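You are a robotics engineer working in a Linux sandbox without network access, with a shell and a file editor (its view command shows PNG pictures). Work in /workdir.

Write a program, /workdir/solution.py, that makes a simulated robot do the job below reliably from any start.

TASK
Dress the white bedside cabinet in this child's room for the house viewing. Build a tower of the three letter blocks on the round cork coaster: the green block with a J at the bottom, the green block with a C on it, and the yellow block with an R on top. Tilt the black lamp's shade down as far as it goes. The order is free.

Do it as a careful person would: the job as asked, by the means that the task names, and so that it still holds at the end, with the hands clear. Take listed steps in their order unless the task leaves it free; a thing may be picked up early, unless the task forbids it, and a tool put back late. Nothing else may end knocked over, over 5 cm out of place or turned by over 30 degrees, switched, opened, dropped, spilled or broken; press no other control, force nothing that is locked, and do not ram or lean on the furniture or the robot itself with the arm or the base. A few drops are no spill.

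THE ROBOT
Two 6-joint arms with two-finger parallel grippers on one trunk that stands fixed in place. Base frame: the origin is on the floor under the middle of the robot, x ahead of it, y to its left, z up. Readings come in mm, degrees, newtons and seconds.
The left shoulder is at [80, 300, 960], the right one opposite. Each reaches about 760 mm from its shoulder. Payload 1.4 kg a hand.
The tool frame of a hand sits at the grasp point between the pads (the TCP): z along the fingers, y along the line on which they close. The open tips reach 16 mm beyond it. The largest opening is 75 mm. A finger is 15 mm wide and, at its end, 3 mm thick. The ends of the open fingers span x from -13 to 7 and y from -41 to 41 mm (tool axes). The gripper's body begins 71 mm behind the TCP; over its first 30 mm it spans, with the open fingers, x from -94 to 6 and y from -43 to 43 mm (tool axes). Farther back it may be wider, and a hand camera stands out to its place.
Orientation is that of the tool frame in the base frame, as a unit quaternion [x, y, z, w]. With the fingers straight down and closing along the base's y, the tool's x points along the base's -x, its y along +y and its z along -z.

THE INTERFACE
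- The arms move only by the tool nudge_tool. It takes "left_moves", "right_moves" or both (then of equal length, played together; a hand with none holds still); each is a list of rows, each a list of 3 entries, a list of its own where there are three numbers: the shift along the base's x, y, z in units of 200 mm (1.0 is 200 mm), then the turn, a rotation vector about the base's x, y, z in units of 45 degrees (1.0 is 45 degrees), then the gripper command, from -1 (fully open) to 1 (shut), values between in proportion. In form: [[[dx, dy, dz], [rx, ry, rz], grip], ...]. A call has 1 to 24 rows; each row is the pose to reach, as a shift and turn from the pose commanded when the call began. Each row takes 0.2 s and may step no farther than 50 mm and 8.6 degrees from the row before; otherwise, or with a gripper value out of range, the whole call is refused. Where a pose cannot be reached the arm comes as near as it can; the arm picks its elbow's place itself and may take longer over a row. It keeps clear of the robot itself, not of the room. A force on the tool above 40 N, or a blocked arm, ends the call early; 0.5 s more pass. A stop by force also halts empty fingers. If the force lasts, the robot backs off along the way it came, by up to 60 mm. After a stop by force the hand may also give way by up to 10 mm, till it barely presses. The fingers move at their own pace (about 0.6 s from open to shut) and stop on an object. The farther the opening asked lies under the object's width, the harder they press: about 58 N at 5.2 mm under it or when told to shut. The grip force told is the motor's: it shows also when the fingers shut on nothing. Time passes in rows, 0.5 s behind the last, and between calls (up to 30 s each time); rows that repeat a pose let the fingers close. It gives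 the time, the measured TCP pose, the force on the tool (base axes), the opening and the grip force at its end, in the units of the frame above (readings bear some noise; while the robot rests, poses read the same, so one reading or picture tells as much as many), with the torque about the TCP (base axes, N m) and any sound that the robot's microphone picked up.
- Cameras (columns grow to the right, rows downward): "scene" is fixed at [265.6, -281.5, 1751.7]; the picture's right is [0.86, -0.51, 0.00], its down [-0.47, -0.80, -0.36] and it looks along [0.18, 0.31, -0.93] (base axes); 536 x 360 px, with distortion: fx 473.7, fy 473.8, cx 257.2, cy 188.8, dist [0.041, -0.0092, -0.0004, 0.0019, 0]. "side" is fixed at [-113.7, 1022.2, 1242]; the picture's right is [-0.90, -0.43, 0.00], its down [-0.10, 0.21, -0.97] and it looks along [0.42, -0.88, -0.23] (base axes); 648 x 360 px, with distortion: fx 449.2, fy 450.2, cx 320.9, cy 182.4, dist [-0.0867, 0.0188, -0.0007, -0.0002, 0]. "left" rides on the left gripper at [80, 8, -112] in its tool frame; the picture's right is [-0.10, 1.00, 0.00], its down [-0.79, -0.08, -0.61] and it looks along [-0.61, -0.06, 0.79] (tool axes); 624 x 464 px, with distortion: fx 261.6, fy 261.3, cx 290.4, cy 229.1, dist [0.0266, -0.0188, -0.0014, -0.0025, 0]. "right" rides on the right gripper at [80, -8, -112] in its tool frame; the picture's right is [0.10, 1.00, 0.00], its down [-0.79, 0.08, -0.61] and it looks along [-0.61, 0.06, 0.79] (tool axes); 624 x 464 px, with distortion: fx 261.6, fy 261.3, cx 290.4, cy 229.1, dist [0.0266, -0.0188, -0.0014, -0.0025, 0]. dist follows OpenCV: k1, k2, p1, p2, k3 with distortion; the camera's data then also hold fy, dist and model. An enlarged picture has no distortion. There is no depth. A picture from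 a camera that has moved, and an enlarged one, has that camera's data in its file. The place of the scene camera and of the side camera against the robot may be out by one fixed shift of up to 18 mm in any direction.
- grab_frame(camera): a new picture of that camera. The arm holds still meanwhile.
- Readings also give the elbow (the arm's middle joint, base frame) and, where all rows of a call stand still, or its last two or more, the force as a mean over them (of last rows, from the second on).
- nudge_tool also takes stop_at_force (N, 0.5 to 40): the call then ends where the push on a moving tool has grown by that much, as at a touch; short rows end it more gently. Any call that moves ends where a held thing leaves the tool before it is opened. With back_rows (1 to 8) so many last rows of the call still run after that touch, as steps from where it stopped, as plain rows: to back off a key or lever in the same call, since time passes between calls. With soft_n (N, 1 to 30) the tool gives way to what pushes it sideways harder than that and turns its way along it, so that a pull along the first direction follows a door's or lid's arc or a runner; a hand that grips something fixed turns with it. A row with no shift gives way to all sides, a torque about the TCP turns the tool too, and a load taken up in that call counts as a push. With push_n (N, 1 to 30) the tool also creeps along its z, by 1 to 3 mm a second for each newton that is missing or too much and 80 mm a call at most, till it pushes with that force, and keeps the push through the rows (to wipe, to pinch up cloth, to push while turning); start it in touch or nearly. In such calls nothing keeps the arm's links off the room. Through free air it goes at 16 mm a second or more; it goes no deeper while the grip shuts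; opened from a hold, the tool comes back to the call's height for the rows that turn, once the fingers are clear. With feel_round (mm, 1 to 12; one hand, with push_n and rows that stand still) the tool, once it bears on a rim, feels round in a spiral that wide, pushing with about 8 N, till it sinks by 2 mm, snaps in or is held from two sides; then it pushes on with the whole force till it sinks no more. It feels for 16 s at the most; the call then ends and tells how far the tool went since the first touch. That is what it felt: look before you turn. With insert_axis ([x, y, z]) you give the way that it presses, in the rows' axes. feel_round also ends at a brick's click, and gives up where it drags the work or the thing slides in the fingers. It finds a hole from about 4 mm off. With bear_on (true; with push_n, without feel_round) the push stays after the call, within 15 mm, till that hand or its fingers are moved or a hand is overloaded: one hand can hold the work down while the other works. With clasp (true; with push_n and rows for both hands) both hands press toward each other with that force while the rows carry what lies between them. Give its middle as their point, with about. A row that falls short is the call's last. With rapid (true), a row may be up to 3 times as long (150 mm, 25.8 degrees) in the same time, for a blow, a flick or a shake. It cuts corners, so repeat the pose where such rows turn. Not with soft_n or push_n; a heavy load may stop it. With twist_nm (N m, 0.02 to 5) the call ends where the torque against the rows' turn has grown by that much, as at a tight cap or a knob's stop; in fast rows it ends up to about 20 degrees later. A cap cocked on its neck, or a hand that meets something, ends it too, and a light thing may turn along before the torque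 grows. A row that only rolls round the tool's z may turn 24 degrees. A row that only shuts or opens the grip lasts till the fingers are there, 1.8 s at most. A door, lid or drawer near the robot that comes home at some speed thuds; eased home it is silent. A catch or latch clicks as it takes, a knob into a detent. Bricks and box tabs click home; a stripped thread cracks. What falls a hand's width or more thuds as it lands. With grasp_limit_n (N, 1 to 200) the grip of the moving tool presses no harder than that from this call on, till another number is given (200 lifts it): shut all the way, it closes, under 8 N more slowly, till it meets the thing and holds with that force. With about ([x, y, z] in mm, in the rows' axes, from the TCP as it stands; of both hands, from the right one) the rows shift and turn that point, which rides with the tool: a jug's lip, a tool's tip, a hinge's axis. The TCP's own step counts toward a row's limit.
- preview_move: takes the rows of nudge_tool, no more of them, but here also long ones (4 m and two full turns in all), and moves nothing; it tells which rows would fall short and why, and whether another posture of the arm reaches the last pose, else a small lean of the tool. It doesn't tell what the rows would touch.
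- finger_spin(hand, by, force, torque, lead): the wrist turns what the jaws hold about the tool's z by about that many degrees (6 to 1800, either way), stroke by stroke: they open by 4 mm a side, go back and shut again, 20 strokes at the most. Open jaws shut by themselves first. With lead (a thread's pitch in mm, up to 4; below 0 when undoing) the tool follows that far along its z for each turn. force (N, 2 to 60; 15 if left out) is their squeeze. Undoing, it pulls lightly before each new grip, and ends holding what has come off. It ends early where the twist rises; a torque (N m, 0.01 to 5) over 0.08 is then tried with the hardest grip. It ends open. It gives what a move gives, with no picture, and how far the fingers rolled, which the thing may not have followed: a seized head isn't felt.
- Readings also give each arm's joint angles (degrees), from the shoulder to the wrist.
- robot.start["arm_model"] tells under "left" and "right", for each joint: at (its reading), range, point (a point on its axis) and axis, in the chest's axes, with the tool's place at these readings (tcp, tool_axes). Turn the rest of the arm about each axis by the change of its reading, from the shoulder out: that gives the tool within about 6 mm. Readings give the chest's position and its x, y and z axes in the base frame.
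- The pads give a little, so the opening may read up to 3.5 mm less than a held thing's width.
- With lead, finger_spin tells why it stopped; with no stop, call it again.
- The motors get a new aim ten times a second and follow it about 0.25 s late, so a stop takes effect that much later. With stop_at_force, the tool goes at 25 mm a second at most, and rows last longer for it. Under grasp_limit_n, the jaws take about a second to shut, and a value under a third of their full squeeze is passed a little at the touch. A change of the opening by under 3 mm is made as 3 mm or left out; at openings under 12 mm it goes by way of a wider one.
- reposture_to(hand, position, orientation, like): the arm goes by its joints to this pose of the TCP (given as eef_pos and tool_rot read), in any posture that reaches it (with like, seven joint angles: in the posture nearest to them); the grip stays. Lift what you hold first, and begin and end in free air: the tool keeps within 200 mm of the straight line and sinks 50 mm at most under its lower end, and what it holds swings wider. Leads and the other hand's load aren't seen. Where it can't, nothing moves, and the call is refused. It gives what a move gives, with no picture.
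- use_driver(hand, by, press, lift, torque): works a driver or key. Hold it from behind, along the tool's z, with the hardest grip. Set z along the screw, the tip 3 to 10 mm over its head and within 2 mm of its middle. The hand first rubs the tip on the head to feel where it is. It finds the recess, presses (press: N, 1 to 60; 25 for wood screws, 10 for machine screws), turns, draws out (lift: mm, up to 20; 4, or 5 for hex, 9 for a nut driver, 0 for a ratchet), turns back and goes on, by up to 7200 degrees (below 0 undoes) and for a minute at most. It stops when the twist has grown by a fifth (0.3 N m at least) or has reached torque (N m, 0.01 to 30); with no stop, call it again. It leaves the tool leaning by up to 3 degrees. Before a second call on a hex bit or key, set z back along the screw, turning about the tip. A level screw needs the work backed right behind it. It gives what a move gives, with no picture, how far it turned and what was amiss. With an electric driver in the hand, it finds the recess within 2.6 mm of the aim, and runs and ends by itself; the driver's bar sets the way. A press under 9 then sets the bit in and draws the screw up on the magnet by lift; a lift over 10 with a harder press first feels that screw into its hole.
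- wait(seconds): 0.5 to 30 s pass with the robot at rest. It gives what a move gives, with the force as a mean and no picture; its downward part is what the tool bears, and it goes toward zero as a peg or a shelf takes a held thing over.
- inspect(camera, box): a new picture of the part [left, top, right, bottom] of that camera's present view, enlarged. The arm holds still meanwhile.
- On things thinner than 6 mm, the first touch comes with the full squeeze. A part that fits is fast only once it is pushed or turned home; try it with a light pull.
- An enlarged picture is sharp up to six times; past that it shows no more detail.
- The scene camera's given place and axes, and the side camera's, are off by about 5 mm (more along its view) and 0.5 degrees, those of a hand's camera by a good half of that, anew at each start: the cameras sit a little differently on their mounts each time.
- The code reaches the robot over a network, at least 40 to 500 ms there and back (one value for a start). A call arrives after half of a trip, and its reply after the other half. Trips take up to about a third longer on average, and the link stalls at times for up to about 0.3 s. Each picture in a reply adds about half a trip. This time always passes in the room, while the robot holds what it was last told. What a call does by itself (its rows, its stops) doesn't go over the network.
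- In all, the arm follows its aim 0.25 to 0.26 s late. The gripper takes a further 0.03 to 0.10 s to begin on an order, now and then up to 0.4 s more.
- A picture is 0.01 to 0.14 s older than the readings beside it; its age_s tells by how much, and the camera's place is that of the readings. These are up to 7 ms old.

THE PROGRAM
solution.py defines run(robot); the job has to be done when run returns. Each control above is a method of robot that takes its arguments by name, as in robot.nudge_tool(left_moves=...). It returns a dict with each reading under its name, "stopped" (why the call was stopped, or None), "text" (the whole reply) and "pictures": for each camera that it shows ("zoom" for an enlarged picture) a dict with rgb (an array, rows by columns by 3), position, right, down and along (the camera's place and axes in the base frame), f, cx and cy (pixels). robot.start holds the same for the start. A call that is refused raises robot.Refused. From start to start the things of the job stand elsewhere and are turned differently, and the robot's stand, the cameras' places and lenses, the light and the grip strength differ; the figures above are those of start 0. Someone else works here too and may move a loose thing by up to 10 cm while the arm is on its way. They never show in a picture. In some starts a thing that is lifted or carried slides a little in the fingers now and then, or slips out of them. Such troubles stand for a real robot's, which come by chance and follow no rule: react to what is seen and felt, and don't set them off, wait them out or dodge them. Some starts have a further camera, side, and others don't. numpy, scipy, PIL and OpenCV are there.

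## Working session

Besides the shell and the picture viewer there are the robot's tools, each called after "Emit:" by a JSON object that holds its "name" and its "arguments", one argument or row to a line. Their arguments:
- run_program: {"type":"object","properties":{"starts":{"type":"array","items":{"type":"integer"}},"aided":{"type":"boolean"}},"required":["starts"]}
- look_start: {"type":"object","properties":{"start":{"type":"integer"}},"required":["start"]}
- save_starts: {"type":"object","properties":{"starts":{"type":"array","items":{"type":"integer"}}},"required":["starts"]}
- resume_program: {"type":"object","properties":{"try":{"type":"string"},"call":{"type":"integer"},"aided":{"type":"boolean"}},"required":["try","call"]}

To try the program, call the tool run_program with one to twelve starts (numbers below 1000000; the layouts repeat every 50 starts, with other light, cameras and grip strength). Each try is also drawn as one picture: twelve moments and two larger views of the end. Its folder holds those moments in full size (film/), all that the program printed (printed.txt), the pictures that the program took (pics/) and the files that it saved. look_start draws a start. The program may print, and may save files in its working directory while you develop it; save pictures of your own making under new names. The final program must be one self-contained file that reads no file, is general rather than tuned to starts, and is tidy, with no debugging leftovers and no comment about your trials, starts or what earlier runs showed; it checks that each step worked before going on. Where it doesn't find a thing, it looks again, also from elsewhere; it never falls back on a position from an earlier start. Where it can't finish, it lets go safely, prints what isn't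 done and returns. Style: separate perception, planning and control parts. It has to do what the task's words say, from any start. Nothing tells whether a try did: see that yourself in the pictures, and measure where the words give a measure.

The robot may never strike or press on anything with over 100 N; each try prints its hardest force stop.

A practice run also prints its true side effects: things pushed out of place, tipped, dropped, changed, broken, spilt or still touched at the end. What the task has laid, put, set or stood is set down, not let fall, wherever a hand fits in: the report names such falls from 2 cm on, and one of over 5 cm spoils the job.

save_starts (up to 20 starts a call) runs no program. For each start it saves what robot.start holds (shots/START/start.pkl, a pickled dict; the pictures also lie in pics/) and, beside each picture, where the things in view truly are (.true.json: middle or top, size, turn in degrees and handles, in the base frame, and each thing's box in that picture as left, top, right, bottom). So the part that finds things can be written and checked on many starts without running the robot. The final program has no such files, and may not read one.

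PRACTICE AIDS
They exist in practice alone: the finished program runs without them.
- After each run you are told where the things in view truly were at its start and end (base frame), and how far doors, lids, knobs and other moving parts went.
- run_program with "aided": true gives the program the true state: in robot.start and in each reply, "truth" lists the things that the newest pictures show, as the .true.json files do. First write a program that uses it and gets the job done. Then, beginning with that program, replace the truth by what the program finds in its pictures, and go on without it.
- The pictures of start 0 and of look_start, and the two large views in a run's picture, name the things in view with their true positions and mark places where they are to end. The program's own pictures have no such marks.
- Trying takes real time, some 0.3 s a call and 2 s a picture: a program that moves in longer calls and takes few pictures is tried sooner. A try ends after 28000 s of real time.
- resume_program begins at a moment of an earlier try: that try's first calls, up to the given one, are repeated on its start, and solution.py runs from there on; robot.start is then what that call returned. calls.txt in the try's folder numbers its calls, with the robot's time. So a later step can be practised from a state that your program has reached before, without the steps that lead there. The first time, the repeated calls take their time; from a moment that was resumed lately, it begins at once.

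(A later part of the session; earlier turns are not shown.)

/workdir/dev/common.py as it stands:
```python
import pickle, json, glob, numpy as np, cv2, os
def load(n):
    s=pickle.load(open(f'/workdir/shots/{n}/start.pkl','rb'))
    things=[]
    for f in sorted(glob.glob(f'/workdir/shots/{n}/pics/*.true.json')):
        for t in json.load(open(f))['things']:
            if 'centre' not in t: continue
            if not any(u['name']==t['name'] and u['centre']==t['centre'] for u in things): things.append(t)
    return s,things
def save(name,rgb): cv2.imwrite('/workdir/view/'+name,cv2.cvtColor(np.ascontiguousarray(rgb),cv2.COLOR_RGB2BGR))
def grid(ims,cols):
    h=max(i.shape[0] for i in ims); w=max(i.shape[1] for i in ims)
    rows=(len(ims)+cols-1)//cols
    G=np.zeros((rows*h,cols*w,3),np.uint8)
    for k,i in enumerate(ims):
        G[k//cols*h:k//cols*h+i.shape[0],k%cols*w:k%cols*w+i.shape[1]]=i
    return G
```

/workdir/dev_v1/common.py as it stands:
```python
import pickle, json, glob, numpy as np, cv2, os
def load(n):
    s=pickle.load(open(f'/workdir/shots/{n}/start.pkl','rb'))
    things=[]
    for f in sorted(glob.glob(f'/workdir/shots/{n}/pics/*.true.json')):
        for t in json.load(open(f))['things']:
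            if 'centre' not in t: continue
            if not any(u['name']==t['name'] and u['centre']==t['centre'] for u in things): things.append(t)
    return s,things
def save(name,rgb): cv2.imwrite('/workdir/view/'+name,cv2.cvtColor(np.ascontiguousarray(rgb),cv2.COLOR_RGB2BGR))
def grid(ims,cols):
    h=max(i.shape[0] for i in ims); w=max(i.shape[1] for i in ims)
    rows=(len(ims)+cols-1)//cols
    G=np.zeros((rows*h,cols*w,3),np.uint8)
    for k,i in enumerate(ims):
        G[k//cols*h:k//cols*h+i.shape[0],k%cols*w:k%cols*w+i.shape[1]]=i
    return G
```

Emit:
{"name": "run_program", "arguments": {
  "starts": [23,4,36,33,15,39,40,13],
  "aided": true
}}

```text
start 23: the program ran to its end; ended at 269 s after 238 calls; force stops 0; side effects: none; picture: runs/012_start23/film.png
truly, at the start (base frame, mm): letter block middle [518.0, 133.0, 737.0], turned -89.0 degrees; coaster top [562.0, 26.0, 726.0], turned -43.0 degrees; letter block middle [651.0, 156.0, 737.0], turned 19.0 degrees; letter block middle [409.0, -56.0, 737.0], turned -163.0 degrees; lamp shade middle [547.0, -50.0, 1045.0], turned to 33.0 degrees (shut -30.0, open 35.0); desk lamp middle [560.0, -145.0, 871.0], turned -82.0 degrees; lamp switch middle [559.0, -141.0, 1037.0], turned to 90.0 degrees (shut 0.0, open 90.0); coaster middle [562.0, 26.0, 723.0], turned -43.0 degrees
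truly, at the end (base frame, mm): letter block middle [563.0, 26.0, 743.0], turned -150.0 degrees; coaster top [562.0, 26.0, 726.0], turned -43.0 degrees; letter block middle [563.0, 27.0, 777.0], turned -60.0 degrees; letter block middle [563.0, 27.0, 811.0], turned -150.0 degrees; lamp shade middle [551.0, -52.0, 984.0], turned to -30.0 degrees (shut -30.0, open 35.0); desk lamp middle [562.0, -145.0, 871.0], turned -84.0 degrees; lamp switch middle [557.0, -102.0, 1063.0], turned to 90.0 degrees (shut 0.0, open 90.0); coaster middle [562.0, 26.0, 723.0], turned -43.0 degrees
truly, parts that move: lamp shade turns from -30 (shut) to 35 (open) degrees: 33 at the start, -30 to 33 on the way, -30 at the end; lamp switch turns from 0 (shut) to 90 (open) degrees: 90 at the start, 90 to 90 on the way, 90 at the end; cabinet left door turns from 0 (shut) to 105 (open) degrees: 0 at the start, 0 to 0 on the way, 0 at the end; tide pools book cover turns from 0 (shut) to 180 (open) degrees: -0 at the start, -0 to -0 on the way, -0 at the end; cabinet right door turns from 0 (shut) to 105 (open) degrees: 0 at the start, 0 to 0 on the way, 0 at the end
Looking again: J is not where it was.
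Looking again: the fingers have lost the shade.
Looking again: the shade is not seen.
The tower stands and the shade is down.

start 4: the program ran to its end; ended at 185 s after 162 calls; force stops 0; side effects: none; picture: runs/012_start4/film.png
truly, at the start (base frame, mm): letter block middle [512.0, 197.0, 737.0], turned -49.0 degrees; coaster top [525.0, 72.0, 726.0], turned 169.0 degrees; letter block middle [580.0, 198.0, 737.0], turned -90.0 degrees; letter block middle [469.0, -129.0, 737.0], turned 82.0 degrees; lamp shade middle [597.0, -100.0, 1045.0], turned to 33.0 degrees (shut -30.0, open 35.0); desk lamp middle [610.0, -195.0, 871.0], turned -82.0 degrees; lamp switch middle [609.0, -191.0, 1037.0], turned to 90.0 degrees (shut 0.0, open 90.0); coaster middle [525.0, 72.0, 723.0], turned 169.0 degrees
truly, at the end (base frame, mm): letter block middle [525.0, 70.0, 743.0], turned -30.0 degrees; coaster top [525.0, 72.0, 726.0], turned 169.0 degrees; letter block middle [523.0, 68.0, 777.0], turned -120.0 degrees; letter block middle [522.0, 68.0, 811.0], turned 62.0 degrees; lamp shade middle [597.0, -102.0, 984.0], turned to -30.0 degrees (shut -30.0, open 35.0); coaster middle [525.0, 72.0, 723.0], turned 169.0 degrees; desk lamp middle [610.0, -195.0, 871.0], turned -82.0 degrees; lamp switch middle [604.0, -151.0, 1063.0], turned to 90.0 degrees (shut 0.0, open 90.0)
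truly, parts that move: lamp shade turns from -30 (shut) to 35 (open) degrees: 33 at the start, -30 to 33 on the way, -30 at the end; lamp switch turns from 0 (shut) to 90 (open) degrees: 90 at the start, 90 to 90 on the way, 90 at the end; cabinet left door turns from 0 (shut) to 105 (open) degrees: 0 at the start, 0 to 0 on the way, 0 at the end; tide pools book cover turns from 0 (shut) to 180 (open) degrees: -0 at the start, -0 to -0 on the way, -0 at the end; cabinet right door turns from 0 (shut) to 105 (open) degrees: 0 at the start, 0 to 0 on the way, 0 at the end
The tower stands and the shade is down.

start 36: the program ran to its end; ended at 236 s after 182 calls; force stops 0; side effects: none; picture: runs/012_start36/film.png
truly, at the start (base frame, mm): letter block middle [571.0, 148.0, 737.0], turned -19.0 degrees; coaster top [499.0, 19.0, 726.0], turned 120.0 degrees; letter block middle [712.0, 71.0, 737.0], turned 111.0 degrees; letter block middle [448.0, -90.0, 737.0], turned 39.0 degrees; lamp shade middle [597.0, -150.0, 1045.0], turned to 33.0 degrees (shut -30.0, open 35.0); desk lamp middle [610.0, -245.0, 871.0], turned -82.0 degrees; lamp switch middle [609.0, -241.0, 1037.0], turned to 90.0 degrees (shut 0.0, open 90.0); coaster middle [499.0, 19.0, 723.0], turned 120.0 degrees
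truly, at the end (base frame, mm): letter block middle [498.0, 18.0, 743.0], turned -35.0 degrees; coaster top [499.0, 19.0, 726.0], turned 120.0 degrees; letter block middle [499.0, 16.0, 777.0], turned 145.0 degrees; letter block middle [501.0, 17.0, 811.0], turned 56.0 degrees; lamp shade middle [597.0, -152.0, 984.0], turned to -30.0 degrees (shut -30.0, open 35.0); lamp switch middle [604.0, -201.0, 1063.0], turned to 90.0 degrees (shut 0.0, open 90.0); desk lamp middle [610.0, -245.0, 871.0], turned -82.0 degrees; coaster middle [499.0, 19.0, 723.0], turned 120.0 degrees
truly, parts that move: lamp shade turns from -30 (shut) to 35 (open) degrees: 33 at the start, -30 to 33 on the way, -30 at the end; lamp switch turns from 0 (shut) to 90 (open) degrees: 90 at the start, 90 to 90 on the way, 90 at the end; cabinet left door turns from 0 (shut) to 105 (open) degrees: 0 at the start, 0 to 0 on the way, 0 at the end; cabinet right door turns from 0 (shut) to 105 (open) degrees: 0 at the start, 0 to 0 on the way, 0 at the end
Looking again: C is not where it was.
The tower stands and the shade is down.

start 33: the program ran to its end; ended at 234 s after 178 calls; force stops 0; side effects: none; picture: runs/012_start33/film.png
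truly, at the start (base frame, mm): letter block middle [510.0, 191.0, 737.0], turned 134.0 degrees; coaster top [566.0, 70.0, 726.0], turned -136.0 degrees; letter block middle [680.0, 155.0, 737.0], turned -55.0 degrees; letter block middle [405.0, -37.0, 737.0], turned 56.0 degrees; lamp shade middle [547.0, -100.0, 1045.0], turned to 33.0 degrees (shut -30.0, open 35.0); desk lamp middle [560.0, -195.0, 871.0], turned -82.0 degrees; lamp switch middle [559.0, -191.0, 1037.0], turned to 90.0 degrees (shut 0.0, open 90.0); coaster middle [566.0, 70.0, 723.0], turned -136.0 degrees
truly, at the end (base frame, mm): letter block middle [567.0, 69.0, 743.0], turned 155.0 degrees; coaster top [566.0, 70.0, 726.0], turned -136.0 degrees; letter block middle [566.0, 68.0, 777.0], turned -25.0 degrees; letter block middle [567.0, 68.0, 811.0], turned 65.0 degrees; lamp shade middle [547.0, -102.0, 984.0], turned to -30.0 degrees (shut -30.0, open 35.0); desk lamp middle [560.0, -195.0, 871.0], turned -82.0 degrees; lamp switch middle [554.0, -151.0, 1063.0], turned to 90.0 degrees (shut 0.0, open 90.0); coaster middle [566.0, 70.0, 723.0], turned -136.0 degrees
truly, parts that move: lamp shade turns from -30 (shut) to 35 (open) degrees: 33 at the start, -30 to 33 on the way, -30 at the end; lamp switch turns from 0 (shut) to 90 (open) degrees: 90 at the start, 90 to 90 on the way, 90 at the end; cabinet left door turns from 0 (shut) to 105 (open) degrees: 0 at the start, 0 to 0 on the way, 0 at the end; cabinet right door turns from 0 (shut) to 105 (open) degrees: 0 at the start, 0 to 0 on the way, 0 at the end
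The tower stands and the shade is down.

start 15: the program ran to its end; ended at 244 s after 156 calls; force stops 0; side effects: none; picture: runs/012_start15/film.png
truly, at the start (base frame, mm): letter block middle [435.0, 225.0, 737.0], turned 91.0 degrees; coaster top [543.0, 153.0, 726.0], turned -85.0 degrees; letter block middle [663.0, 203.0, 737.0], turned -150.0 degrees; letter block middle [525.0, -47.0, 737.0], turned -11.0 degrees; lamp shade middle [597.0, -100.0, 1045.0], turned to 33.0 degrees (shut -30.0, open 35.0); coaster middle [543.0, 153.0, 723.0], turned -85.0 degrees; desk lamp middle [610.0, -195.0, 871.0], turned -82.0 degrees; lamp switch middle [609.0, -191.0, 1037.0], turned to 90.0 degrees (shut 0.0, open 90.0)
truly, at the end (base frame, mm): letter block middle [543.0, 152.0, 743.0], turned 75.0 degrees; coaster top [543.0, 153.0, 726.0], turned -85.0 degrees; letter block middle [542.0, 153.0, 777.0], turned -105.0 degrees; letter block middle [542.0, 153.0, 811.0], turned -13.0 degrees; lamp shade middle [597.0, -102.0, 984.0], turned to -30.0 degrees (shut -30.0, open 35.0); coaster middle [543.0, 153.0, 723.0], turned -85.0 degrees; desk lamp middle [610.0, -195.0, 871.0], turned -82.0 degrees; lamp switch middle [604.0, -151.0, 1063.0], turned to 90.0 degrees (shut 0.0, open 90.0)
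truly, parts that move: lamp shade turns from -30 (shut) to 35 (open) degrees: 33 at the start, -30 to 33 on the way, -30 at the end; lamp switch turns from 0 (shut) to 90 (open) degrees: 90 at the start, 90 to 90 on the way, 90 at the end; cabinet left door turns from 0 (shut) to 105 (open) degrees: 0 at the start, 0 to 0 on the way, 0 at the end; tide pools book cover turns from 0 (shut) to 180 (open) degrees: -0 at the start, -0 to -0 on the way, -0 at the end; cabinet right door turns from 0 (shut) to 105 (open) degrees: 0 at the start, 0 to 0 on the way, 0 at the end
The tower stands and the shade is down.

start 39: the program ran to its end; ended at 326 s after 249 calls; force stops 0; side effects: none; picture: runs/012_start39/film.png
truly, at the start (base frame, mm): letter block middle [499.0, 248.0, 737.0], turned -8.0 degrees; coaster top [524.0, 138.0, 726.0], turned -3.0 degrees; letter block middle [639.0, 181.0, 737.0], turned -164.0 degrees; letter block middle [483.0, 44.0, 737.0], turned -151.0 degrees; lamp shade middle [547.0, -50.0, 1045.0], turned to 33.0 degrees (shut -30.0, open 35.0); desk lamp middle [560.0, -145.0, 871.0], turned -82.0 degrees; coaster middle [524.0, 138.0, 723.0], turned -3.0 degrees; lamp switch middle [559.0, -141.0, 1037.0], turned to 90.0 degrees (shut 0.0, open 90.0)
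truly, at the end (base frame, mm): letter block middle [526.0, 136.0, 743.0], turned -20.0 degrees; coaster top [524.0, 138.0, 726.0], turned -3.0 degrees; letter block middle [527.0, 135.0, 777.0], turned 160.0 degrees; letter block middle [528.0, 135.0, 811.0], turned 161.0 degrees; lamp shade middle [551.0, -52.0, 984.0], turned to -30.0 degrees (shut -30.0, open 35.0); coaster middle [524.0, 138.0, 723.0], turned -3.0 degrees; desk lamp middle [562.0, -145.0, 871.0], turned -84.0 degrees; lamp switch middle [557.0, -101.0, 1063.0], turned to 90.0 degrees (shut 0.0, open 90.0)
truly, parts that move: lamp shade turns from -30 (shut) to 35 (open) degrees: 33 at the start, -30 to 33 on the way, -30 at the end; lamp switch turns from 0 (shut) to 90 (open) degrees: 90 at the start, 90 to 90 on the way, 90 at the end; cabinet left door turns from 0 (shut) to 105 (open) degrees: 0 at the start, 0 to 0 on the way, 0 at the end; cabinet right door turns from 0 (shut) to 105 (open) degrees: 0 at the start, 0 to 0 on the way, 0 at the end
Looking again: the fingers have lost the shade.
The tower stands and the shade is down.

start 40: the program ran to its end; ended at 241 s after 178 calls; force stops 0; side effects: none; picture: runs/012_start40/film.png
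truly, at the start (base frame, mm): letter block middle [497.0, 200.0, 737.0], turned -31.0 degrees; coaster top [478.0, 71.0, 726.0], turned 27.0 degrees; letter block middle [636.0, 107.0, 737.0], turned 22.0 degrees; letter block middle [408.0, -72.0, 737.0], turned -82.0 degrees; lamp shade middle [547.0, -100.0, 1045.0], turned to 33.0 degrees (shut -30.0, open 35.0); desk lamp middle [560.0, -195.0, 871.0], turned -82.0 degrees; lamp switch middle [559.0, -191.0, 1037.0], turned to 90.0 degrees (shut 0.0, open 90.0); coaster middle [478.0, 71.0, 723.0], turned 27.0 degrees
truly, at the end (base frame, mm): letter block middle [480.0, 69.0, 743.0], turned -30.0 degrees; coaster top [478.0, 71.0, 726.0], turned 27.0 degrees; letter block middle [480.0, 69.0, 777.0], turned -30.0 degrees; letter block middle [482.0, 68.0, 811.0], turned -119.0 degrees; lamp shade middle [548.0, -103.0, 984.0], turned to -30.0 degrees (shut -30.0, open 35.0); coaster middle [478.0, 71.0, 723.0], turned 27.0 degrees; desk lamp middle [560.0, -195.0, 871.0], turned -82.0 degrees; lamp switch middle [554.0, -152.0, 1063.0], turned to 90.0 degrees (shut 0.0, open 90.0)
truly, parts that move: lamp shade turns from -30 (shut) to 35 (open) degrees: 33 at the start, -30 to 33 on the way, -30 at the end; lamp switch turns from 0 (shut) to 90 (open) degrees: 90 at the start, 90 to 90 on the way, 90 at the end; cabinet left door turns from 0 (shut) to 105 (open) degrees: 0 at the start, 0 to 0 on the way, 0 at the end; cabinet right door turns from 0 (shut) to 105 (open) degrees: 0 at the start, 0 to 0 on the way, 0 at the end; tide pools book cover turns from 0 (shut) to 180 (open) degrees: -0 at the start, -0 to -0 on the way, -0 at the end
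Looking again: J is not where it was.
The tower stands and the shade is down.

start 13: the program ran to its end; ended at 197 s after 155 calls; force stops 0; side effects: none; picture: runs/012_start13/film.png
truly, at the start (base frame, mm): letter block middle [553.0, 197.0, 737.0], turned 114.0 degrees; coaster top [487.0, 60.0, 726.0], turned 67.0 degrees; letter block middle [708.0, 94.0, 737.0], turned 10.0 degrees; letter block middle [449.0, -89.0, 737.0], turned -99.0 degrees; lamp shade middle [597.0, -100.0, 1045.0], turned to 33.0 degrees (shut -30.0, open 35.0); desk lamp middle [610.0, -195.0, 871.0], turned -82.0 degrees; coaster middle [487.0, 60.0, 723.0], turned 67.0 degrees
truly, at the end (base frame, mm): letter block middle [486.0, 59.0, 743.0], turned 60.0 degrees; coaster top [487.0, 60.0, 726.0], turned 67.0 degrees; letter block middle [486.0, 59.0, 777.0], turned -30.0 degrees; letter block middle [487.0, 59.0, 811.0], turned -120.0 degrees; lamp shade middle [597.0, -102.0, 984.0], turned to -30.0 degrees (shut -30.0, open 35.0); coaster middle [487.0, 60.0, 723.0], turned 67.0 degrees; desk lamp middle [610.0, -195.0, 871.0], turned -82.0 degrees; lamp switch middle [604.0, -151.0, 1063.0], turned to 90.0 degrees (shut 0.0, open 90.0)
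truly, parts that move: lamp shade turns from -30 (shut) to 35 (open) degrees: 33 at the start, -30 to 33 on the way, -30 at the end; lamp switch turns from 0 (shut) to 90 (open) degrees: 90 at the start, 90 to 90 on the way, 90 at the end; cabinet left door turns from 0 (shut) to 105 (open) degrees: 0 at the start, 0 to 0 on the way, 0 at the end; tide pools book cover turns from 0 (shut) to 180 (open) degrees: -0 at the start, -0 to -0 on the way, -0 at the end; cabinet right door turns from 0 (shut) to 105 (open) degrees: 0 at the start, 0 to 0 on the way, 0 at the end
Looking again: C is not where it was.
The tower stands and the shade is down.
```

```bash
cd /workdir/runs; for s in 23 39; do echo == $s; awk '/TILT_SHADE/{p=1} p' 012_start$s/out.txt | grep -v -E "cube|coaster|letter" | cut -c1-190 | head -60; done
```

```text
== 23
[113   151s] TILT_SHADE
[114   153s]     open 0.00 0.00
[115   157s]     move [ 494.9   77.6 1086.4  -79.9   75.1] err [ 0.7  0.4 -0.3  0.2 -0.3] F [-3.6  0.2 -2.5]
[116   160s]     move [ 502.5   33.3 1205.2  -80.2   88.3] err [0.9 2.7 3.8 0.4 0.5] F [-2.7  0.7 -3.2]
[117   162s]     move [ 531.7  -16.4 1167.7  -80.1   84. ] err [-3.2  0.4  6.9 -0.4  0.6] F [-5.6  2.2 -3.3]
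[118   163s]     move [ 531.7  -16.4 1167.7  -80.1   84. ] err [ 0.8 -0.1 -0.1 -0.1 -0. ] F [-8.4  1.7 -3.3]
[119   163s]      lamp Lamp([ 553.7 -141.9  745. ] az 99.9 el 6.7) F [-8.4  1.7 -3.3] (33.00)
[121   168s]      lamp Lamp([ 553.7 -141.9  745. ] az 99.9 el -5.3) F [ 7.2 -2.6  2.9] (10.40)
[123   171s]      lamp Lamp([ 553.7 -141.9  745. ] az 99.9 el -30.0) F [ 1.  -0.2  3.4] (-1.70)
[125   174s]      lamp Lamp([ 553.7 -141.9  745. ] az 99.9 el -46.3) F [0.4 0.5 3.3] (-18.20)
[127   176s]      lamp Lamp([ 553.7 -141.9  745. ] az 99.9 el -49.9) F [0.  0.6 3.1] (-21.90)
[129   177s]      lamp Lamp([ 553.7 -141.9  745. ] az 99.9 el -52.4) F [0.3 0.3 2.5] (-24.30)
[131   178s]      lamp Lamp([ 553.7 -141.9  745. ] az 99.9 el -53.2) F [-0.2  0.8  1.8] (-25.00)
[133   180s]      lamp Lamp([ 553.7 -141.9  745. ] az 99.9 el -54.0) F [ 1.  -0.1  2.5] (-25.80)
[135   181s]      lamp Lamp([ 553.7 -141.9  745. ] az 99.9 el -54.0) F [0.  0.1 2.4] (-25.80)
[137   182s]      lamp Lamp([ 553.7 -141.9  745. ] az 99.9 el -54.0) F [-1.5  1.   1.4] (-25.80)
[139   184s]      lamp Lamp([ 553.7 -141.9  745. ] az 99.9 el -54.0) F [-2.2  0.7  0.9] (-25.80)
[141   185s]      lamp Lamp([ 553.7 -141.9  745. ] az 99.9 el -54.0) F [1.4 0.5 0.6] (-25.80)
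[143   186s]      lamp Lamp([ 553.7 -141.9  745. ] az 99.9 el -54.0) F [0.4 0.7 1.6] (-25.80)
[145   188s]      lamp Lamp([ 553.7 -141.9  745. ] az 99.9 el -54.0) F [-1.8  0.9  0.9] (-25.80)
[146   189s]     move [520.6  62.  966.5 -80.   83.8] err [-0.1 -3.6 -9.   0.3 -0.1] F [ 4.  -2.2 -2.4]
[147   191s]     move [520.6  62.  966.5 -80.   83.8] err [-2.1  0.  -4.4  0.1 -0.1] F [ 2.2 -1.3 -2.6]
Looking again: the fingers have lost the shade.
[147   191s] SURVEY
[148   196s]     move [350. 320. 930. -35.  42.] err [ 2.7 -1.3  7.9 -1.2  0.7] F [ 2.3 -0.2  0.7]
[149   197s]     move [350. 320. 930. -35.  42.] err [-0.   0.   2.3 -0.5  0.1] F [ 0.8 -0.7  1.8]
[155   197s]      lamp Lamp([ 554.4 -143.   745. ] az 99.9 el -53.5) F [ 0.8 -0.7  1.8] (-25.80)
[155   197s]   search scene top 745.01 co [554.   26.3 751. ] {} Lamp([ 554.4 -143.   745. ] az 99.9 el -53.5)
[156   197s]     calib R ([-6.5  5.6 -8.3], [0.5 0.9 0. ])
[156   197s]     cal= [ 1.1  0.9  1.  -5.2 -3.5  8.5] [-15.4  -5.5  33.4] pose [355.3 315.6 935.5 -35.4  42.7]
[157   197s]    miss C ([ 0.3 -0.6 -0.2], [-0.   0.6  0.1])
[161   197s]   search left top 745.01 co [554.   26.3 751. ] {R: Cube([555.6  27.5 836. ] yaw 30.3 lean 0.0), C: Cube([554.6  27.  802. ] yaw 29.9 lean 0.0), J: Cube([554.6  26.4 768. ] yaw 
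[162   197s]   tower True ([0.4 1.  0. ], [0.7 0.1 0. ], [-0.3  2.1  0. ]) (29.74, 30.15, 30.18)
[162   197s] TILT_SHADE
[163   203s]     open 0.00 0.00
[164   208s]     move [ 520.1   53.  1038.7  -80.1   68. ] err [-0.6  4.8  1.4  1.6 -0.8] F [-4.9  2.4 -2.4]
[165   209s]     move [ 520.1   53.  1038.7  -80.1   68. ] err [-0.   0.3 -1.8 -0.   0.1] F [-5.1  0.9 -1.8]
[166   209s]      lamp Lamp([ 554.6 -143.   745. ] az 100.0 el -53.5) F [-5.1  0.9 -1.8] (-25.80)
[168   211s]      lamp Lamp([ 554.6 -143.   745. ] az 100.0 el -53.6) F [1.2 0.9 2.2] (-25.80)
[170   213s]      lamp Lamp([ 554.6 -143.   745. ] az 100.0 el -53.5) F [0.6 0.8 2.3] (-25.80)
[172   214s]      lamp Lamp([ 554.6 -143.   745. ] az 100.0 el -53.5) F [ 2.6 -0.1  1.8] (-25.80)
[174   215s]      lamp Lamp([ 554.6 -143.   745. ] az 100.0 el -53.6) F [1.8 1.5 2.8] (-25.90)
[176   216s]      lamp Lamp([ 554.6 -143.   745. ] az 100.0 el -54.5) F [-1.4  2.   2.4] (-26.80)
[178   218s]      lamp Lamp([ 554.6 -143.   745. ] az 100.0 el -56.9) F [2.3 1.4 4.2] (-29.20)
[180   219s]      lamp Lamp([ 554.6 -143.   745. ] az 100.0 el -57.6) F [0.9 3.1 4.9] (-30.00)
[182   220s]      lamp Lamp([ 554.6 -143.   745. ] az 100.0 el -57.5) F [-0.5  4.2  5.8] (-30.00)
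[184   222s]      lamp None F [-1.3  4.4  6.7] (-30.00)
[185   223s]     move [ 523.6   47.8 1019.5  -81.1   70.5] err [ -2.9  -6.3 -30.7   0.2  -2.3] F [ 3.9 -2.   0.2]
[186   225s]     move [ 523.6   47.8 1019.5  -81.1   70.5] err [-0.1 -1.2 -6.6  0.1 -0.6] F [ 7.4 -1.4 -0.2]
[187   226s]     move [ 523.6   47.8 1019.5  -81.1   70.5] err [ 0.  -0.3  0.8  0.2 -0.3] F [ 1.1 -0.5 -1.4]
Looking again: the shade is not seen.
[187   226s] SURVEY
[188   231s]     move [350. 320. 930. -35.  42.] err [ 3.   0.4 10.6 -0.6  1.4] F [3.1 0.9 0. ]
[189   232s]     move [350. 320. 930. -35.  42.] err [-2.   1.9  1.7 -0.   0. ] F [-0.5  1.1  1.4]
[195   232s]      lamp Lamp([ 555.7 -143.2  745. ] az 99.0 el -57.6) F [-0.5  1.1  1.4] (-30.00)
[195   232s]   search scene top 745.01 co [554.   26.3 751. ] {} Lamp([ 555.7 -143.2  745. ] az 99.0 el -57.6)
[196   232s]     calib R ([-2.5 -3.3  0.4], [-0.9  0.1 -0.9])
[196   232s]     cal= [ 0.9  1.2  0.6 -5.3 -3.   8.1] [-16.2  -4.3  35. ] pose [349.  323.7 932.6 -34.8  41.8]
[197   232s]    miss C ([ 0.2 -0.1 -0.6], [ 0.3  0.8 -0. ])
[201   232s]   search left top 745.01 co [554.   26.3 751. ] {R: Cube([555.3  29.  836. ] yaw 30.1 lean 0.0), C: Cube([555.2  27.5 802. ] yaw 30.4 lean 0.0), J: Cube([554.3  27.6 768. ] yaw 
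== 39
[160   226s] TILT_SHADE
[161   229s]     open 0.00 0.00
[163   236s]     move [ 591.7   48.7 1171.6  -67.6   85.1] err [ 0.8 -0.5  1.8  0.2  0. ] F [-6.1  1.5 -2.3]
[164   238s]     move [ 535.5  -18.6 1162.2  -79.8   84. ] err [ 5.9  2.6 -8.6 -0.   0. ] F [0.6 0.1 1.1]
[165   239s]     move [ 535.5  -18.6 1162.2  -79.8   84. ] err [ 0.3 -0.4 -4.8 -0.4 -0.3] F [-0.4  1.2 -2.2]
[166   239s]      lamp Lamp([ 558.2 -143.2  738.9] az 100.2 el 6.8) F [-0.4  1.2 -2.2] (33.00)
[168   245s]      lamp Lamp([ 558.2 -143.2  738.9] az 100.2 el -9.0) F [ 5.2 -1.6  1.9] (16.70)
[170   248s]      lamp Lamp([ 558.2 -143.2  738.9] az 100.2 el -20.4) F [ 0.9 -0.7  1.1] (2.70)
[172   251s]      lamp Lamp([ 558.2 -143.2  738.9] az 100.2 el -41.4) F [-1.7 -0.2  4.7] (-12.70)
[174   253s]      lamp Lamp([ 558.2 -143.2  738.9] az 100.2 el -49.6) F [-2.7  2.   4.2] (-21.20)
[176   255s]      lamp Lamp([ 558.2 -143.2  738.9] az 100.2 el -50.5) F [0.4 0.1 2.6] (-22.10)
[178   257s]      lamp Lamp([ 558.2 -143.2  738.9] az 100.2 el -51.3) F [0.2 0.4 1.9] (-22.70)
[180   258s]      lamp Lamp([ 558.2 -143.2  738.9] az 100.2 el -51.6) F [1.5 0.2 3.1] (-23.00)
[182   260s]      lamp Lamp([ 558.2 -143.2  738.9] az 100.2 el -51.5) F [-1.5  1.8  2.4] (-23.00)
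[184   261s]      lamp Lamp([ 558.2 -143.2  738.9] az 100.2 el -51.3) F [-1.1  0.4  2.2] (-23.00)
[186   263s]      lamp Lamp([ 558.2 -143.2  738.9] az 100.2 el -51.6) F [1.  0.7 1.4] (-23.00)
[188   264s]      lamp Lamp([ 558.2 -143.2  738.9] az 100.2 el -51.5) F [0.4 0.7 1.7] (-23.00)
[190   266s]      lamp Lamp([ 558.2 -143.2  738.9] az 100.2 el -51.5) F [-0.9  0.8  3.4] (-23.00)
[192   268s]      lamp Lamp([ 558.2 -143.2  738.9] az 100.2 el -51.6) F [-3.2  1.2  2.2] (-23.00)
[193   269s]     move [518.1  67.1 967.6 -79.9  84.8] err [ -0.2  -3.  -12.1   0.5  -0.5] F [ 3.6 -1.1 -1.4]
[194   271s]     move [518.1  67.1 967.6 -79.9  84.8] err [-1.   0.2 -2.4 -0.  -0.3] F [ 2.1 -0.8 -2.8]
Looking again: the fingers have lost the shade.
[194   271s] SURVEY
[195   276s]     move [350. 320. 930. -35.  42.] err [ 1.5  0.9  6.2 -0.8  0.6] F [ 2.  -0.3 -0.7]
[196   277s]     move [350. 320. 930. -35.  42.] err [-0.8  0.8  1.5 -0.1 -0. ] F [2.4 1.9 1.3]
[202   277s]      lamp Lamp([ 559.  -144.4  738.9] az 99.7 el -51.0) F [2.4 1.9 1.3] (-23.00)
[202   277s]   search scene top 738.91 co [521.5 135.8 744.9] {R: Cube([524.  132.1 829.9] yaw -19.0 lean 0.0)} Lamp([ 559.  -144.4  738.9] az 99.7 el -51.0)
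[203   277s]     calib R ([-3.7  3.4 -3.2], [-0.1  0.4 -0.5])
[203   277s]     cal= [ 0.6  0.4  2.9 -7.6 -1.5 -1.1] [-13.1  -3.9  33.7] pose [351.8 317.2 933.9 -34.9  42.3]
[207   277s]   search left top 738.91 co [521.5 135.8 744.9] {R: Cube([524.  132.1 829.9] yaw -19.0 lean 0.0), C: Cube([524.2 131.6 795.9] yaw -20.3 lean 0.0), J: Cube([522.3 133.3 761.9] ya
[208   277s]   tower True ([0.  0.2 0. ], [ 1.5 -1.4  0. ], [0.1 0.1 0. ]) (-19.92, -19.93, -19.41)
[208   277s] TILT_SHADE
[209   286s]     open 0.00 0.00
[210   291s]     move [ 525.6   51.9 1039.   -80.3   68. ] err [-0.8  2.4  2.   0.7 -0.5] F [-2.7  0.4  0.1]
[211   291s]      lamp Lamp([ 558.4 -144.4  738.9] az 99.7 el -51.1) F [-2.7  0.4  0.1] (-23.00)
[213   293s]      lamp Lamp([ 558.4 -144.4  738.9] az 99.7 el -51.2) F [1.1 0.  0.9] (-23.00)
[215   295s]      lamp Lamp([ 558.4 -144.4  738.9] az 99.7 el -51.1) F [-0.1  0.4  2.3] (-23.00)
[217   297s]      lamp Lamp([ 558.4 -144.4  738.9] az 99.7 el -51.3) F [0.5 1.4 2.9] (-23.20)
[219   298s]      lamp Lamp([ 558.4 -144.4  738.9] az 99.7 el -52.3) F [-2.3  2.6  2.5] (-24.20)
[221   300s]      lamp Lamp([ 558.4 -144.4  738.9] az 99.7 el -54.8) F [-2.9  2.6  3.7] (-26.70)
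[223   301s]      lamp Lamp([ 558.4 -144.4  738.9] az 99.7 el -56.9) F [0.4 1.4 4.3] (-28.80)
[225   303s]      lamp Lamp([ 558.4 -144.4  738.9] az 99.7 el -58.0) F [-0.3  1.7  5.1] (-30.00)
[227   304s]      lamp Lamp([ 558.4 -144.4  738.9] az 99.7 el -58.1) F [-1.8  3.3  5.6] (-30.00)
[229   306s]      lamp Lamp([ 558.4 -144.4  738.9] az 99.7 el -57.5) F [-5.6  5.1  5.5] (-30.00)
[231   307s]      lamp Lamp([ 558.4 -144.4  738.9] az 99.7 el -54.7) F [-7.5  6.9  6.7] (-30.00)
[232   309s]     move [ 531.4   46.1 1019.6  -81.2   70.8] err [ -6.   -8.8 -31.3  -0.   -2.3] F [-4.2 -0.5  0.4]
[233   311s]     move [ 531.4   46.1 1019.6  -81.2   70.8] err [  0.5   1.7 -13.9   0.6  -1.1] F [-0.3 -0.3 -1.7]
[234   312s]     move [ 531.4   46.1 1019.6  -81.2   70.8] err [0.2 0.8 0.7 0.  0.2] F [-0.5 -0.2 -1.6]
[235   312s]      lamp Lamp([ 558.4 -144.4  738.9] az 99.7 el -54.8) F [-0.5 -0.2 -1.6] (-30.00)
[235   312s] SURVEY
[236   318s]     move [350. 320. 930. -35.  42.] err [ 3.6 -1.  11.7 -0.9  1.2] F [2.5 0.6 0. ]
[237   319s]     move [350. 320. 930. -35.  42.] err [-1.4 -0.4  2.3 -0.5  0.1] F [-0.5 -0.8  0.6]
[243   319s]      lamp Lamp([ 560.1 -145.2  738.9] az 98.2 el -57.6) F [-0.5 -0.8  0.6] (-30.00)
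[243   319s]   search scene top 738.91 co [521.5 135.8 744.9] {R: Cube([524.  132.1 829.9] yaw -19.0 lean 0.0)} Lamp([ 560.1 -145.2  738.9] az 98.2 el -57.6)
[244   319s]     calib R ([0.5 1.6 0. ], [-0.2  0.1 -0.2])
[244   319s]     cal= [ 0.7  0.2  3.3 -7.9 -1.6 -1. ] [-12.4  -5.3  34.7] pose [347.4 318.1 932.3 -35.5  42.2]
[248   319s]   search left top 738.91 co [521.5 135.8 744.9] {R: Cube([524.  132.1 829.9] yaw -19.0 lean 0.0), C: Cube([524.1 131.6 795.9] yaw -20.1 lean 0.0), J: Cube([522.4 133.3 761.9] ya
[249   319s]   tower True ([ 0.3 -0.   0. ], [ 1.  -0.8  0. ], [ 0.4 -0.3  0. ]) (-19.83, -19.56, -19.23)
The tower stands and the shade is down.
[249   319s] END pics 101 cpu 29.91
```

```bash
cd /workdir/runs; for d in 012_*; do echo == $d; grep -E "TRANSFER|miss|Looking" $d/out.txt | grep -A1 -E "TRANSFER|Looking" | grep -v "^--" | cut -c1-150; done
```

```text
== 012_start13
[ 10     7s] TRANSFER Transfer(letter='J', grasp=array([542.3, 186.4, 765.5,  24. ,  25. ]), opening=60.0, yaw=np.float64(-30.0), place=None)
[ 13    17s]    miss J ([  3.7 -12.4   0.7], [ 0.1 -1.2  0.4])
[ 37    48s] TRANSFER Transfer(letter='C', grasp=array([692.4,  85.6, 765.5,  10.2,  50. ]), opening=60.0, yaw=np.float64(-30.012732817685876), place=
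[ 41    55s]    miss C None
Looking again: C is not where it was.
[ 53    64s]    miss coaster ([ 0.9 -1.6 -0.7], [0. 0. 0.])
[ 54    64s] TRANSFER Transfer(letter='C', grasp=array([670.1, 142.1, 765.5,   4. ,  40. ]), opening=60.0, yaw=np.float64(-29.876444178263355), place=
[ 58    75s]    miss C ([ 3.3 -2.8 -0.8], [-0.2 -0.2 -0.1])
[ 84   110s] TRANSFER Transfer(letter='R', grasp=array([440.2, -95.1, 765.5,  -8.4,  25. ]), opening=60.0, yaw=np.float64(-29.66917968101504), place=N
[ 89   117s]    miss R ([ 0.1 -2.   2.4], [-0.1  0.1 -0.5])
== 012_start15
[ 11     8s] TRANSFER Transfer(letter='J', grasp=array([425.6, 233.6, 758.3,   1. ,  25. ]), opening=60.0, yaw=np.float64(-15.0), place=None)
[ 14    20s]    miss J ([ 2.7 -1.6 -4.3], [-0.2  0.   0.1])
[ 38    58s] TRANSFER Transfer(letter='C', grasp=array([651.7, 219.1, 758.3, -60. ,  55. ]), opening=60.0, yaw=np.float64(-14.789535748031083), place=
[ 43    69s]    miss C ([-2.1  4.3  4.2], [-0.1 -0.9 -0.2])
[ 79   126s] TRANSFER Transfer(letter='R', grasp=array([512.5, -32.5, 758.3, -11. ,  40. ]), opening=60.0, yaw=np.float64(-14.40320668775198), place=N
[ 84   135s]    miss R ([ 2.3 -4.8  1.1], [-0.2  0.3  0.1])
== 012_start23
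[ 10     7s] TRANSFER Transfer(letter='J', grasp=array([503.2, 131.8, 770. ,   0.9,  45. ]), opening=60.0, yaw=np.float64(-60.0), place=None)
[ 13    17s]    miss J None
Looking again: J is not where it was.
[ 24    23s]    miss R ([ 0.4 -0.8 -0.4], [ 0.1  0.1 -0. ])
[ 24    23s] TRANSFER Transfer(letter='J', grasp=array([459.7,  98.5, 770. ,  -5. ,  45. ]), opening=60.0, yaw=np.float64(-60.0), place=None)
[ 27    32s]    miss J ([  1.8 -17.7   3.2], [-1.1 -1.3  0.1])
[ 55    68s] TRANSFER Transfer(letter='C', grasp=array([634.3, 152.4, 770. ,  18.5,  50. ]), opening=60.0, yaw=np.float64(-60.22728283833304), place=N
[ 59    76s]    miss C ([ 3.9 -6.8 -0.6], [-0.4 -0.  -0.4])
[ 86   113s] TRANSFER Transfer(letter='R', grasp=array([400.5, -47. , 770. , -72.5,  55. ]), opening=60.0, yaw=np.float64(-60.115039430590734), place=
[ 91   120s]    miss R ([-3.3 -1.1 -0.4], [-0.6 -0.   0. ])
Looking again: the fingers have lost the shade.
[157   197s]    miss C ([ 0.3 -0.6 -0.2], [-0.   0.6  0.1])
Looking again: the shade is not seen.
[197   232s]    miss C ([ 0.2 -0.1 -0.6], [ 0.3  0.8 -0. ])
== 012_start33
[ 10     7s] TRANSFER Transfer(letter='J', grasp=array([508.3, 180. , 762.5, -46.5,  25. ]), opening=60.0, yaw=np.float64(-25.0), place=None)
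[ 13    17s]    miss J ([ 0.5 -6.2 -2.3], [-0.  -0.4 -0.1])
[ 60    77s] TRANSFER Transfer(letter='C', grasp=array([674.3, 146.6, 762.5, -55.2,  55. ]), opening=60.0, yaw=np.float64(-24.648710424142394), place=
[ 66    87s]    miss C ([ 4.8  2.3 -2.2], [-0.3 -0.4  0.5])
[ 91   121s] TRANSFER Transfer(letter='R', grasp=array([402. , -44.9, 762.5, -34.8,  25. ]), opening=60.0, yaw=np.float64(-24.268305011816246), place=
[ 95   128s]    miss R ([-1.6 -3.1  2.9], [0.2 0.1 0.3])
== 012_start36
[ 10     7s] TRANSFER Transfer(letter='J', grasp=array([566.6, 144.9, 757.6, -19.3,  25. ]), opening=60.0, yaw=np.float64(-35.0), place=None)
[ 14    19s]    miss J ([ 2.9 -3.  -3.3], [-0.1  0.1 -0.6])
[ 40    54s] TRANSFER Transfer(letter='C', grasp=array([701.4,  65.6, 757.6,   4.5,  55. ]), opening=65.33333333333333, yaw=np.float64(-35.04415221105
[ 44    62s]    miss C ([-24.3 -37.2   3.2], [-0.2 -0.2 -2.3])
Looking again: C is not where it was.
[ 55    70s]    miss coaster ([ 1.3 -2.  -0.8], [0. 0. 0.])
[ 56    70s] TRANSFER Transfer(letter='C', grasp=array([674.6,  32.5, 757.6, -56.1,  55. ]), opening=65.33333333333333, yaw=np.float64(-34.94847686901
[ 60    83s]    miss C ([ 1.3 -5.4  2.7], [-0.5 -0.2 -0.6])
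[103   139s] TRANSFER Transfer(letter='R', grasp=array([444.3, -87.6, 757.6, -51.3,  25. ]), opening=60.0, yaw=np.float64(-35.1969076269195), place=No
[108   146s]    miss R ([-1.9  1.  -2.5], [-0.1  0.3  0. ])
== 012_start39
[ 10     7s] TRANSFER Transfer(letter='J', grasp=array([492. , 245.1, 763.9,  -7.9,  25. ]), opening=60.0, yaw=np.float64(-20.0), place=None)
[ 13    18s]    miss J ([ 5.7 -4.1 -1.3], [-0.   0.1 -0.4])
[ 52    71s] TRANSFER Transfer(letter='C', grasp=array([627.9, 176.5, 763.9,  16.5,  45. ]), opening=60.0, yaw=np.float64(-20.146364310284326), place=
[ 57    79s]    miss C ([ 1.4 -3.3 -0.3], [-0.3 -0.1 -0.1])
[116   160s] TRANSFER Transfer(letter='R', grasp=array([474.9,  39.7, 763.9,  28.6,  40. ]), opening=60.0, yaw=np.float64(-19.927467431859654), place=
[121   169s]    miss R ([-4.3 -3.9  4.8], [-0.1  0.  -0.3])
Looking again: the fingers have lost the shade.
[204   277s]    miss coaster ([ 0.2 -2.   0.2], [0. 0. 0.])
== 012_start4
[ 10     7s] TRANSFER Transfer(letter='J', grasp=array([509.5, 181.7, 756.3, -49.3,  30. ]), opening=60.0, yaw=np.float64(-30.0), place=None)
[ 13    15s]    miss J ([ 4.8 -1.9 -2.2], [-0.3  0.3 -0.4])
[ 39    46s] TRANSFER Transfer(letter='C', grasp=array([576. , 178.7, 756.3,  -0.1,  25. ]), opening=60.0, yaw=np.float64(-29.675111460439886), place=
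[ 43    52s]    miss C ([2.  6.6 0.6], [-0.1  0.1 -0. ])
[ 69    84s] TRANSFER Transfer(letter='R', grasp=array([ 462.9, -143.6,  756.3,   -8.1,   40. ]), opening=60.0, yaw=np.float64(-29.660278638461524), p
[ 76    95s]    miss R ([-1.4 -0.4  3.3], [-0.2 -0.4  0.2])
== 012_start40
[ 10     7s] TRANSFER Transfer(letter='J', grasp=array([501.4, 198.5, 755.7, -31.1,  25. ]), opening=60.0, yaw=np.float64(-30.0), place=None)
[ 13    18s]    miss J ([ 70.9 -27.5  -3.5], [-0.4 -0.1 -3.9])
Looking again: J is not where it was.
[ 26    23s]    miss coaster ([ 0.5 -0.3 -0.4], [0. 0. 0.])
[ 26    23s] TRANSFER Transfer(letter='J', grasp=array([572.1, 175.7, 755.7, -34.5,  25. ]), opening=60.0, yaw=np.float64(-30.0), place=None)
[ 29    34s]    miss J ([ 2.7 -5.  -2.5], [-0.1 -0.1 -0.2])
[ 62    80s] TRANSFER Transfer(letter='C', grasp=array([636.2, 101.5, 755.7,  21.9,  40. ]), opening=60.0, yaw=np.float64(-30.329010231206382), place=
[ 66    87s]    miss C ([ 5.   0.6 -0.5], [-0.2  0.4  0.3])
[ 97   132s] TRANSFER Transfer(letter='R', grasp=array([411.3, -72.6, 755.7,   7.9,  25. ]), opening=60.0, yaw=np.float64(-29.95780695614752), place=N
[103   141s]    miss R ([-1.  -3.1  1.7], [-0.5 -0.1 -0.2])
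```

```bash
cd /workdir/dev; cat show.py | head -30; python show.py 012_start23 119 121 123 125 135 184
```

```text
# show.py RUN call call ... : overlays of the fits on the pictures
from common import *
import sys
exec(open('/workdir/dev/built.py').read())
def un(x):
    if isinstance(x,tuple) and x[0]=='Cube': return Cube(x[1],x[2])
    if isinstance(x,tuple) and x[0]=='Lamp': return Lamp(*x[1:])
    if isinstance(x,list): return [un(y) for y in x]
    return x
def fits(run):
    F,P=pickle.load(open(f'/workdir/runs/{run}/fits.pkl','rb')); out=[]
    for kind,n,d,args,r in F:
        v=object.__new__(View); v.__dict__.update(d); v.rgb=P[n].astype(np.float32); out.append((kind,n,v,un(args),un(r)))
    return out
def dots(im,v,p,col):
    for u in v.project(p): cv2.circle(im,(int(u[0]*16),int(u[1]*16)),16,col,-1,cv2.LINE_AA,4)
def overlay(F,n):
    im=None
    for kind,m,v,args,r in F:
        if m!=n: continue
        if im is None: im=v.rgb.astype(np.uint8).copy()
        if kind=='find_cube':
            c=r if r is not None else args[1][0]
            _,_,(p,_,o,_)=visible_frames(v,c,frame_samples(5),hidden_by(v,args[-1])); dots(im,v,p,(255,0,0) if r is not None else (0,0,255))
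        if kind=='find_coaster':
            c=r if r is not None else args[0]
            for z in (0,6): dots(im,v,c+50*heading(np.arange(0,360,6.))-z*UP,(255,0,0) if r is not None else (0,0,255))
        if kind=='fit_lamp': dots(im,v,lamp_outline(r[0],v.position)[0](r[0]),(255,0,0))
    cv2.putText(im,str(n),(5,22),0,.7,(255,255,0),2); return im
if __name__=='__main__':
```

```bash
cd /workdir/runs; for s in 4 36 33 15 40 13; do echo == $s; awk '/TILT_SHADE/{p=1} p' 012_start$s/out.txt | grep -E "lamp L|lamp N" | sed 's/Lamp(\[[^]]*\]//' | cut -c1-190 ; done
```

```text
== 4
[115   148s]      lamp  az 98.0 el 2.3) F [-7.6  2.  -3.2] (33.00)
[117   153s]      lamp  az 98.0 el -16.8) F [ 6.8 -3.8  2.6] (12.00)
[119   155s]      lamp  az 98.0 el -24.3) F [ 0.4 -0.3  3.4] (-0.20)
[121   158s]      lamp  az 98.0 el -43.8) F [0.7 1.2 4. ] (-18.50)
[123   160s]      lamp  az 98.0 el -50.9) F [-1.4  1.7  3.8] (-25.20)
[125   161s]      lamp  az 98.0 el -52.7) F [0.1 1.7 2.7] (-27.00)
[127   162s]      lamp  az 98.0 el -54.8) F [-0.2  2.2  2.8] (-28.90)
[129   163s]      lamp  az 98.0 el -55.8) F [-3.8  2.9  1.8] (-30.00)
[131   164s]      lamp  az 98.0 el -55.9) F [-2.6  1.9  3.3] (-30.00)
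[133   165s]      lamp  az 98.0 el -55.9) F [-3.   1.4  2.3] (-30.00)
[135   166s]      lamp  az 98.0 el -56.0) F [-0.6  1.4  1.4] (-30.00)
[137   167s]      lamp  az 98.0 el -55.9) F [0.4 0.5 2. ] (-30.00)
[139   168s]      lamp  az 98.0 el -55.9) F [-0.7  1.4  2.3] (-30.00)
[141   170s]      lamp  az 98.0 el -55.9) F [-1.9  0.9  2.1] (-30.00)
[143   170s]      lamp  az 98.0 el -55.9) F [-3.   1.1  2.6] (-30.00)
[145   172s]      lamp  az 98.0 el -56.0) F [-1.6  0.8  1.8] (-30.00)
[147   173s]      lamp  az 98.0 el -56.1) F [-3.1  0.7  3.6] (-30.00)
[150   176s]      lamp  az 98.0 el -56.0) F [ 2.8 -1.2 -2.3] (-30.00)
[157   182s]      lamp  az 98.8 el -55.3) F [ 0.5  0.4 -2.5] (-30.00)
== 36
[145   200s]      lamp  az 97.2 el 4.6) F [-6.5  3.2 -2.9] (33.00)
[147   205s]      lamp  az 97.2 el -19.0) F [ 6.3 -5.3  2.3] (11.20)
[149   208s]      lamp  az 97.2 el -28.5) F [ 2.  -1.3  3.1] (-2.20)
[151   211s]      lamp  az 97.2 el -46.5) F [0.4 1.1 3.3] (-20.10)
[153   212s]      lamp  az 97.2 el -51.1) F [-1.7  2.   3.7] (-24.40)
[155   214s]      lamp  az 97.2 el -52.9) F [0.6 1.4 2.5] (-26.20)
[157   215s]      lamp  az 97.2 el -55.1) F [0.6 0.3 2.6] (-28.50)
[159   216s]      lamp  az 97.2 el -56.6) F [-0.6  3.   3.2] (-30.00)
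[161   218s]      lamp  az 97.2 el -56.6) F [-3.9  4.6  3.7] (-30.00)
[163   219s]      lamp  az 97.2 el -56.7) F [-3.9  5.2  3.4] (-30.00)
[165   220s]      lamp  az 97.2 el -56.6) F [-5.5  5.3  4. ] (-30.00)
[169   225s]      lamp  az 97.2 el -56.6) F [ 0.  -0.3 -0.8] (-30.00)
[176   232s]      lamp  az 97.2 el -55.9) F [ 3.6 -0.7  0.7] (-30.00)
== 33
[143   198s]      lamp  az 98.3 el 0.2) F [-2.5  1.7 -1. ] (33.00)
[145   203s]      lamp  az 98.3 el -22.7) F [ 6.9 -3.2  3.3] (11.50)
[147   206s]      lamp  az 98.3 el -35.2) F [ 4.1 -1.   2.8] (-8.90)
[149   209s]      lamp  az 98.3 el -45.1) F [-0.7  0.5  3.1] (-19.80)
[151   210s]      lamp  az 98.3 el -51.1) F [0.8 0.7 2.9] (-26.00)
[153   212s]      lamp  az 98.3 el -54.1) F [0.3 0.5 2.1] (-28.80)
[155   213s]      lamp  az 98.3 el -55.4) F [0.2 1.3 4.1] (-30.00)
[157   214s]      lamp  az 98.3 el -55.4) F [-0.2  1.6  4.9] (-30.00)
[159   216s]      lamp  az 98.3 el -55.4) F [-1.2  3.4  4.6] (-30.00)
[161   217s]      lamp  az 98.3 el -55.4) F [-4.   5.1  5.4] (-30.00)
[165   222s]      lamp  az 98.3 el -55.6) F [ 0.8 -0.2 -1.9] (-30.00)
[172   229s]      lamp  az 99.7 el -55.8) F [2.1 0.5 1.5] (-30.00)
== 15
[120   198s]      lamp  az 98.3 el 6.9) F [-6.6  3.4 -2.4] (33.00)
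[122   203s]      lamp  az 98.3 el -14.9) F [ 4.8 -3.6  1.6] (11.50)
[124   207s]      lamp  az 98.3 el -32.8) F [ 2.7 -1.4  2.4] (-2.90)
[126   210s]      lamp  az 98.3 el -45.9) F [ 3.7 -0.5  1.6] (-18.20)
[128   213s]      lamp  az 98.3 el -50.6) F [-0.2  1.3  4.2] (-23.00)
[130   215s]      lamp  az 98.3 el -53.0) F [0.1 0.2 3.2] (-25.40)
[132   216s]      lamp  az 98.3 el -55.1) F [-1.3  1.1  2.7] (-27.70)
[134   218s]      lamp  az 98.3 el -57.0) F [2.8 1.3 3.2] (-29.40)
[136   220s]      lamp  az 98.3 el -57.5) F [-2.   1.7  4.1] (-30.00)
[138   222s]      lamp  az 98.3 el -57.4) F [-1.8  2.8  4.3] (-30.00)
[140   224s]      lamp  az 98.3 el -57.4) F [-1.3  3.7  5.2] (-30.00)
[143   228s]      lamp  az 98.3 el -57.6) F [ 2.6 -0.3 -1.7] (-30.00)
[150   236s]      lamp  az 98.7 el -56.7) F [ 2.8 -0.5  1.3] (-30.00)
== 40
[139   200s]      lamp  az 99.3 el 4.3) F [-4.8  1.8 -4.5] (33.00)
[141   205s]      lamp  az 99.3 el -12.2) F [ 5.4 -2.9  3.8] (16.20)
[143   208s]      lamp  az 99.3 el -32.0) F [ 8.2 -1.8  3.2] (-4.10)
[145   211s]      lamp  az 99.3 el -43.6) F [1.5 0.6 4.5] (-15.70)
[147   213s]      lamp  az 99.3 el -51.2) F [1.2 0.  3.4] (-23.40)
[149   215s]      lamp  az 99.3 el -52.9) F [0.6 0.5 3.1] (-25.50)
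[151   216s]      lamp  az 99.3 el -54.1) F [0.4 0.5 2.4] (-26.70)
[153   218s]      lamp  az 99.3 el -56.0) F [1.  1.7 3. ] (-28.60)
[155   219s]      lamp  az 99.3 el -57.3) F [0.4 2.2 3.6] (-30.00)
[157   221s]      lamp  az 99.3 el -57.4) F [-1.3  2.9  4.4] (-30.00)
[159   222s]      lamp  az 99.3 el -57.4) F [-2.5  4.9  5.6] (-30.00)
[161   224s]      lamp  az 99.3 el -57.8) F [-7.3  7.1  5.4] (-30.00)
[164   228s]      lamp  az 99.3 el -57.8) F [ 3.4 -2.4 -1.5] (-30.00)
[172   235s]      lamp  az 99.2 el -56.3) F [-0.1 -0.1  1.3] (-30.00)
== 13
[120   162s]      lamp  az 98.9 el 6.4) F [-10.8   4.   -4.7] (33.00)
[122   167s]      lamp  az 98.9 el -17.7) F [ 4.  -1.9  2. ] (12.30)
[124   170s]      lamp  az 98.9 el -33.8) F [ 2.9 -1.   2.9] (-2.30)
[126   173s]      lamp  az 98.9 el -42.6) F [0.9 0.8 3.2] (-16.80)
[128   175s]      lamp  az 98.9 el -50.3) F [-0.1  1.5  3.3] (-24.40)
[130   176s]      lamp  az 98.9 el -52.5) F [-0.1  1.4  3.1] (-26.60)
[132   178s]      lamp  az 98.9 el -55.7) F [ 3.1 -0.9  2. ] (-29.80)
[134   179s]      lamp  az 98.9 el -55.7) F [4.9 0.2 3.4] (-30.00)
[136   180s]      lamp  az 98.9 el -55.7) F [-3.8  2.8  3.7] (-30.00)
[138   181s]      lamp  az 98.9 el -55.7) F [-2.5  3.6  4.6] (-30.00)
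[142   186s]      lamp  az 98.9 el -55.9) F [-0.2 -1.8 -2.3] (-30.00)
[149   193s]      lamp  az 100.4 el -56.2) F [2.5 1.2 2.3] (-30.00)
```

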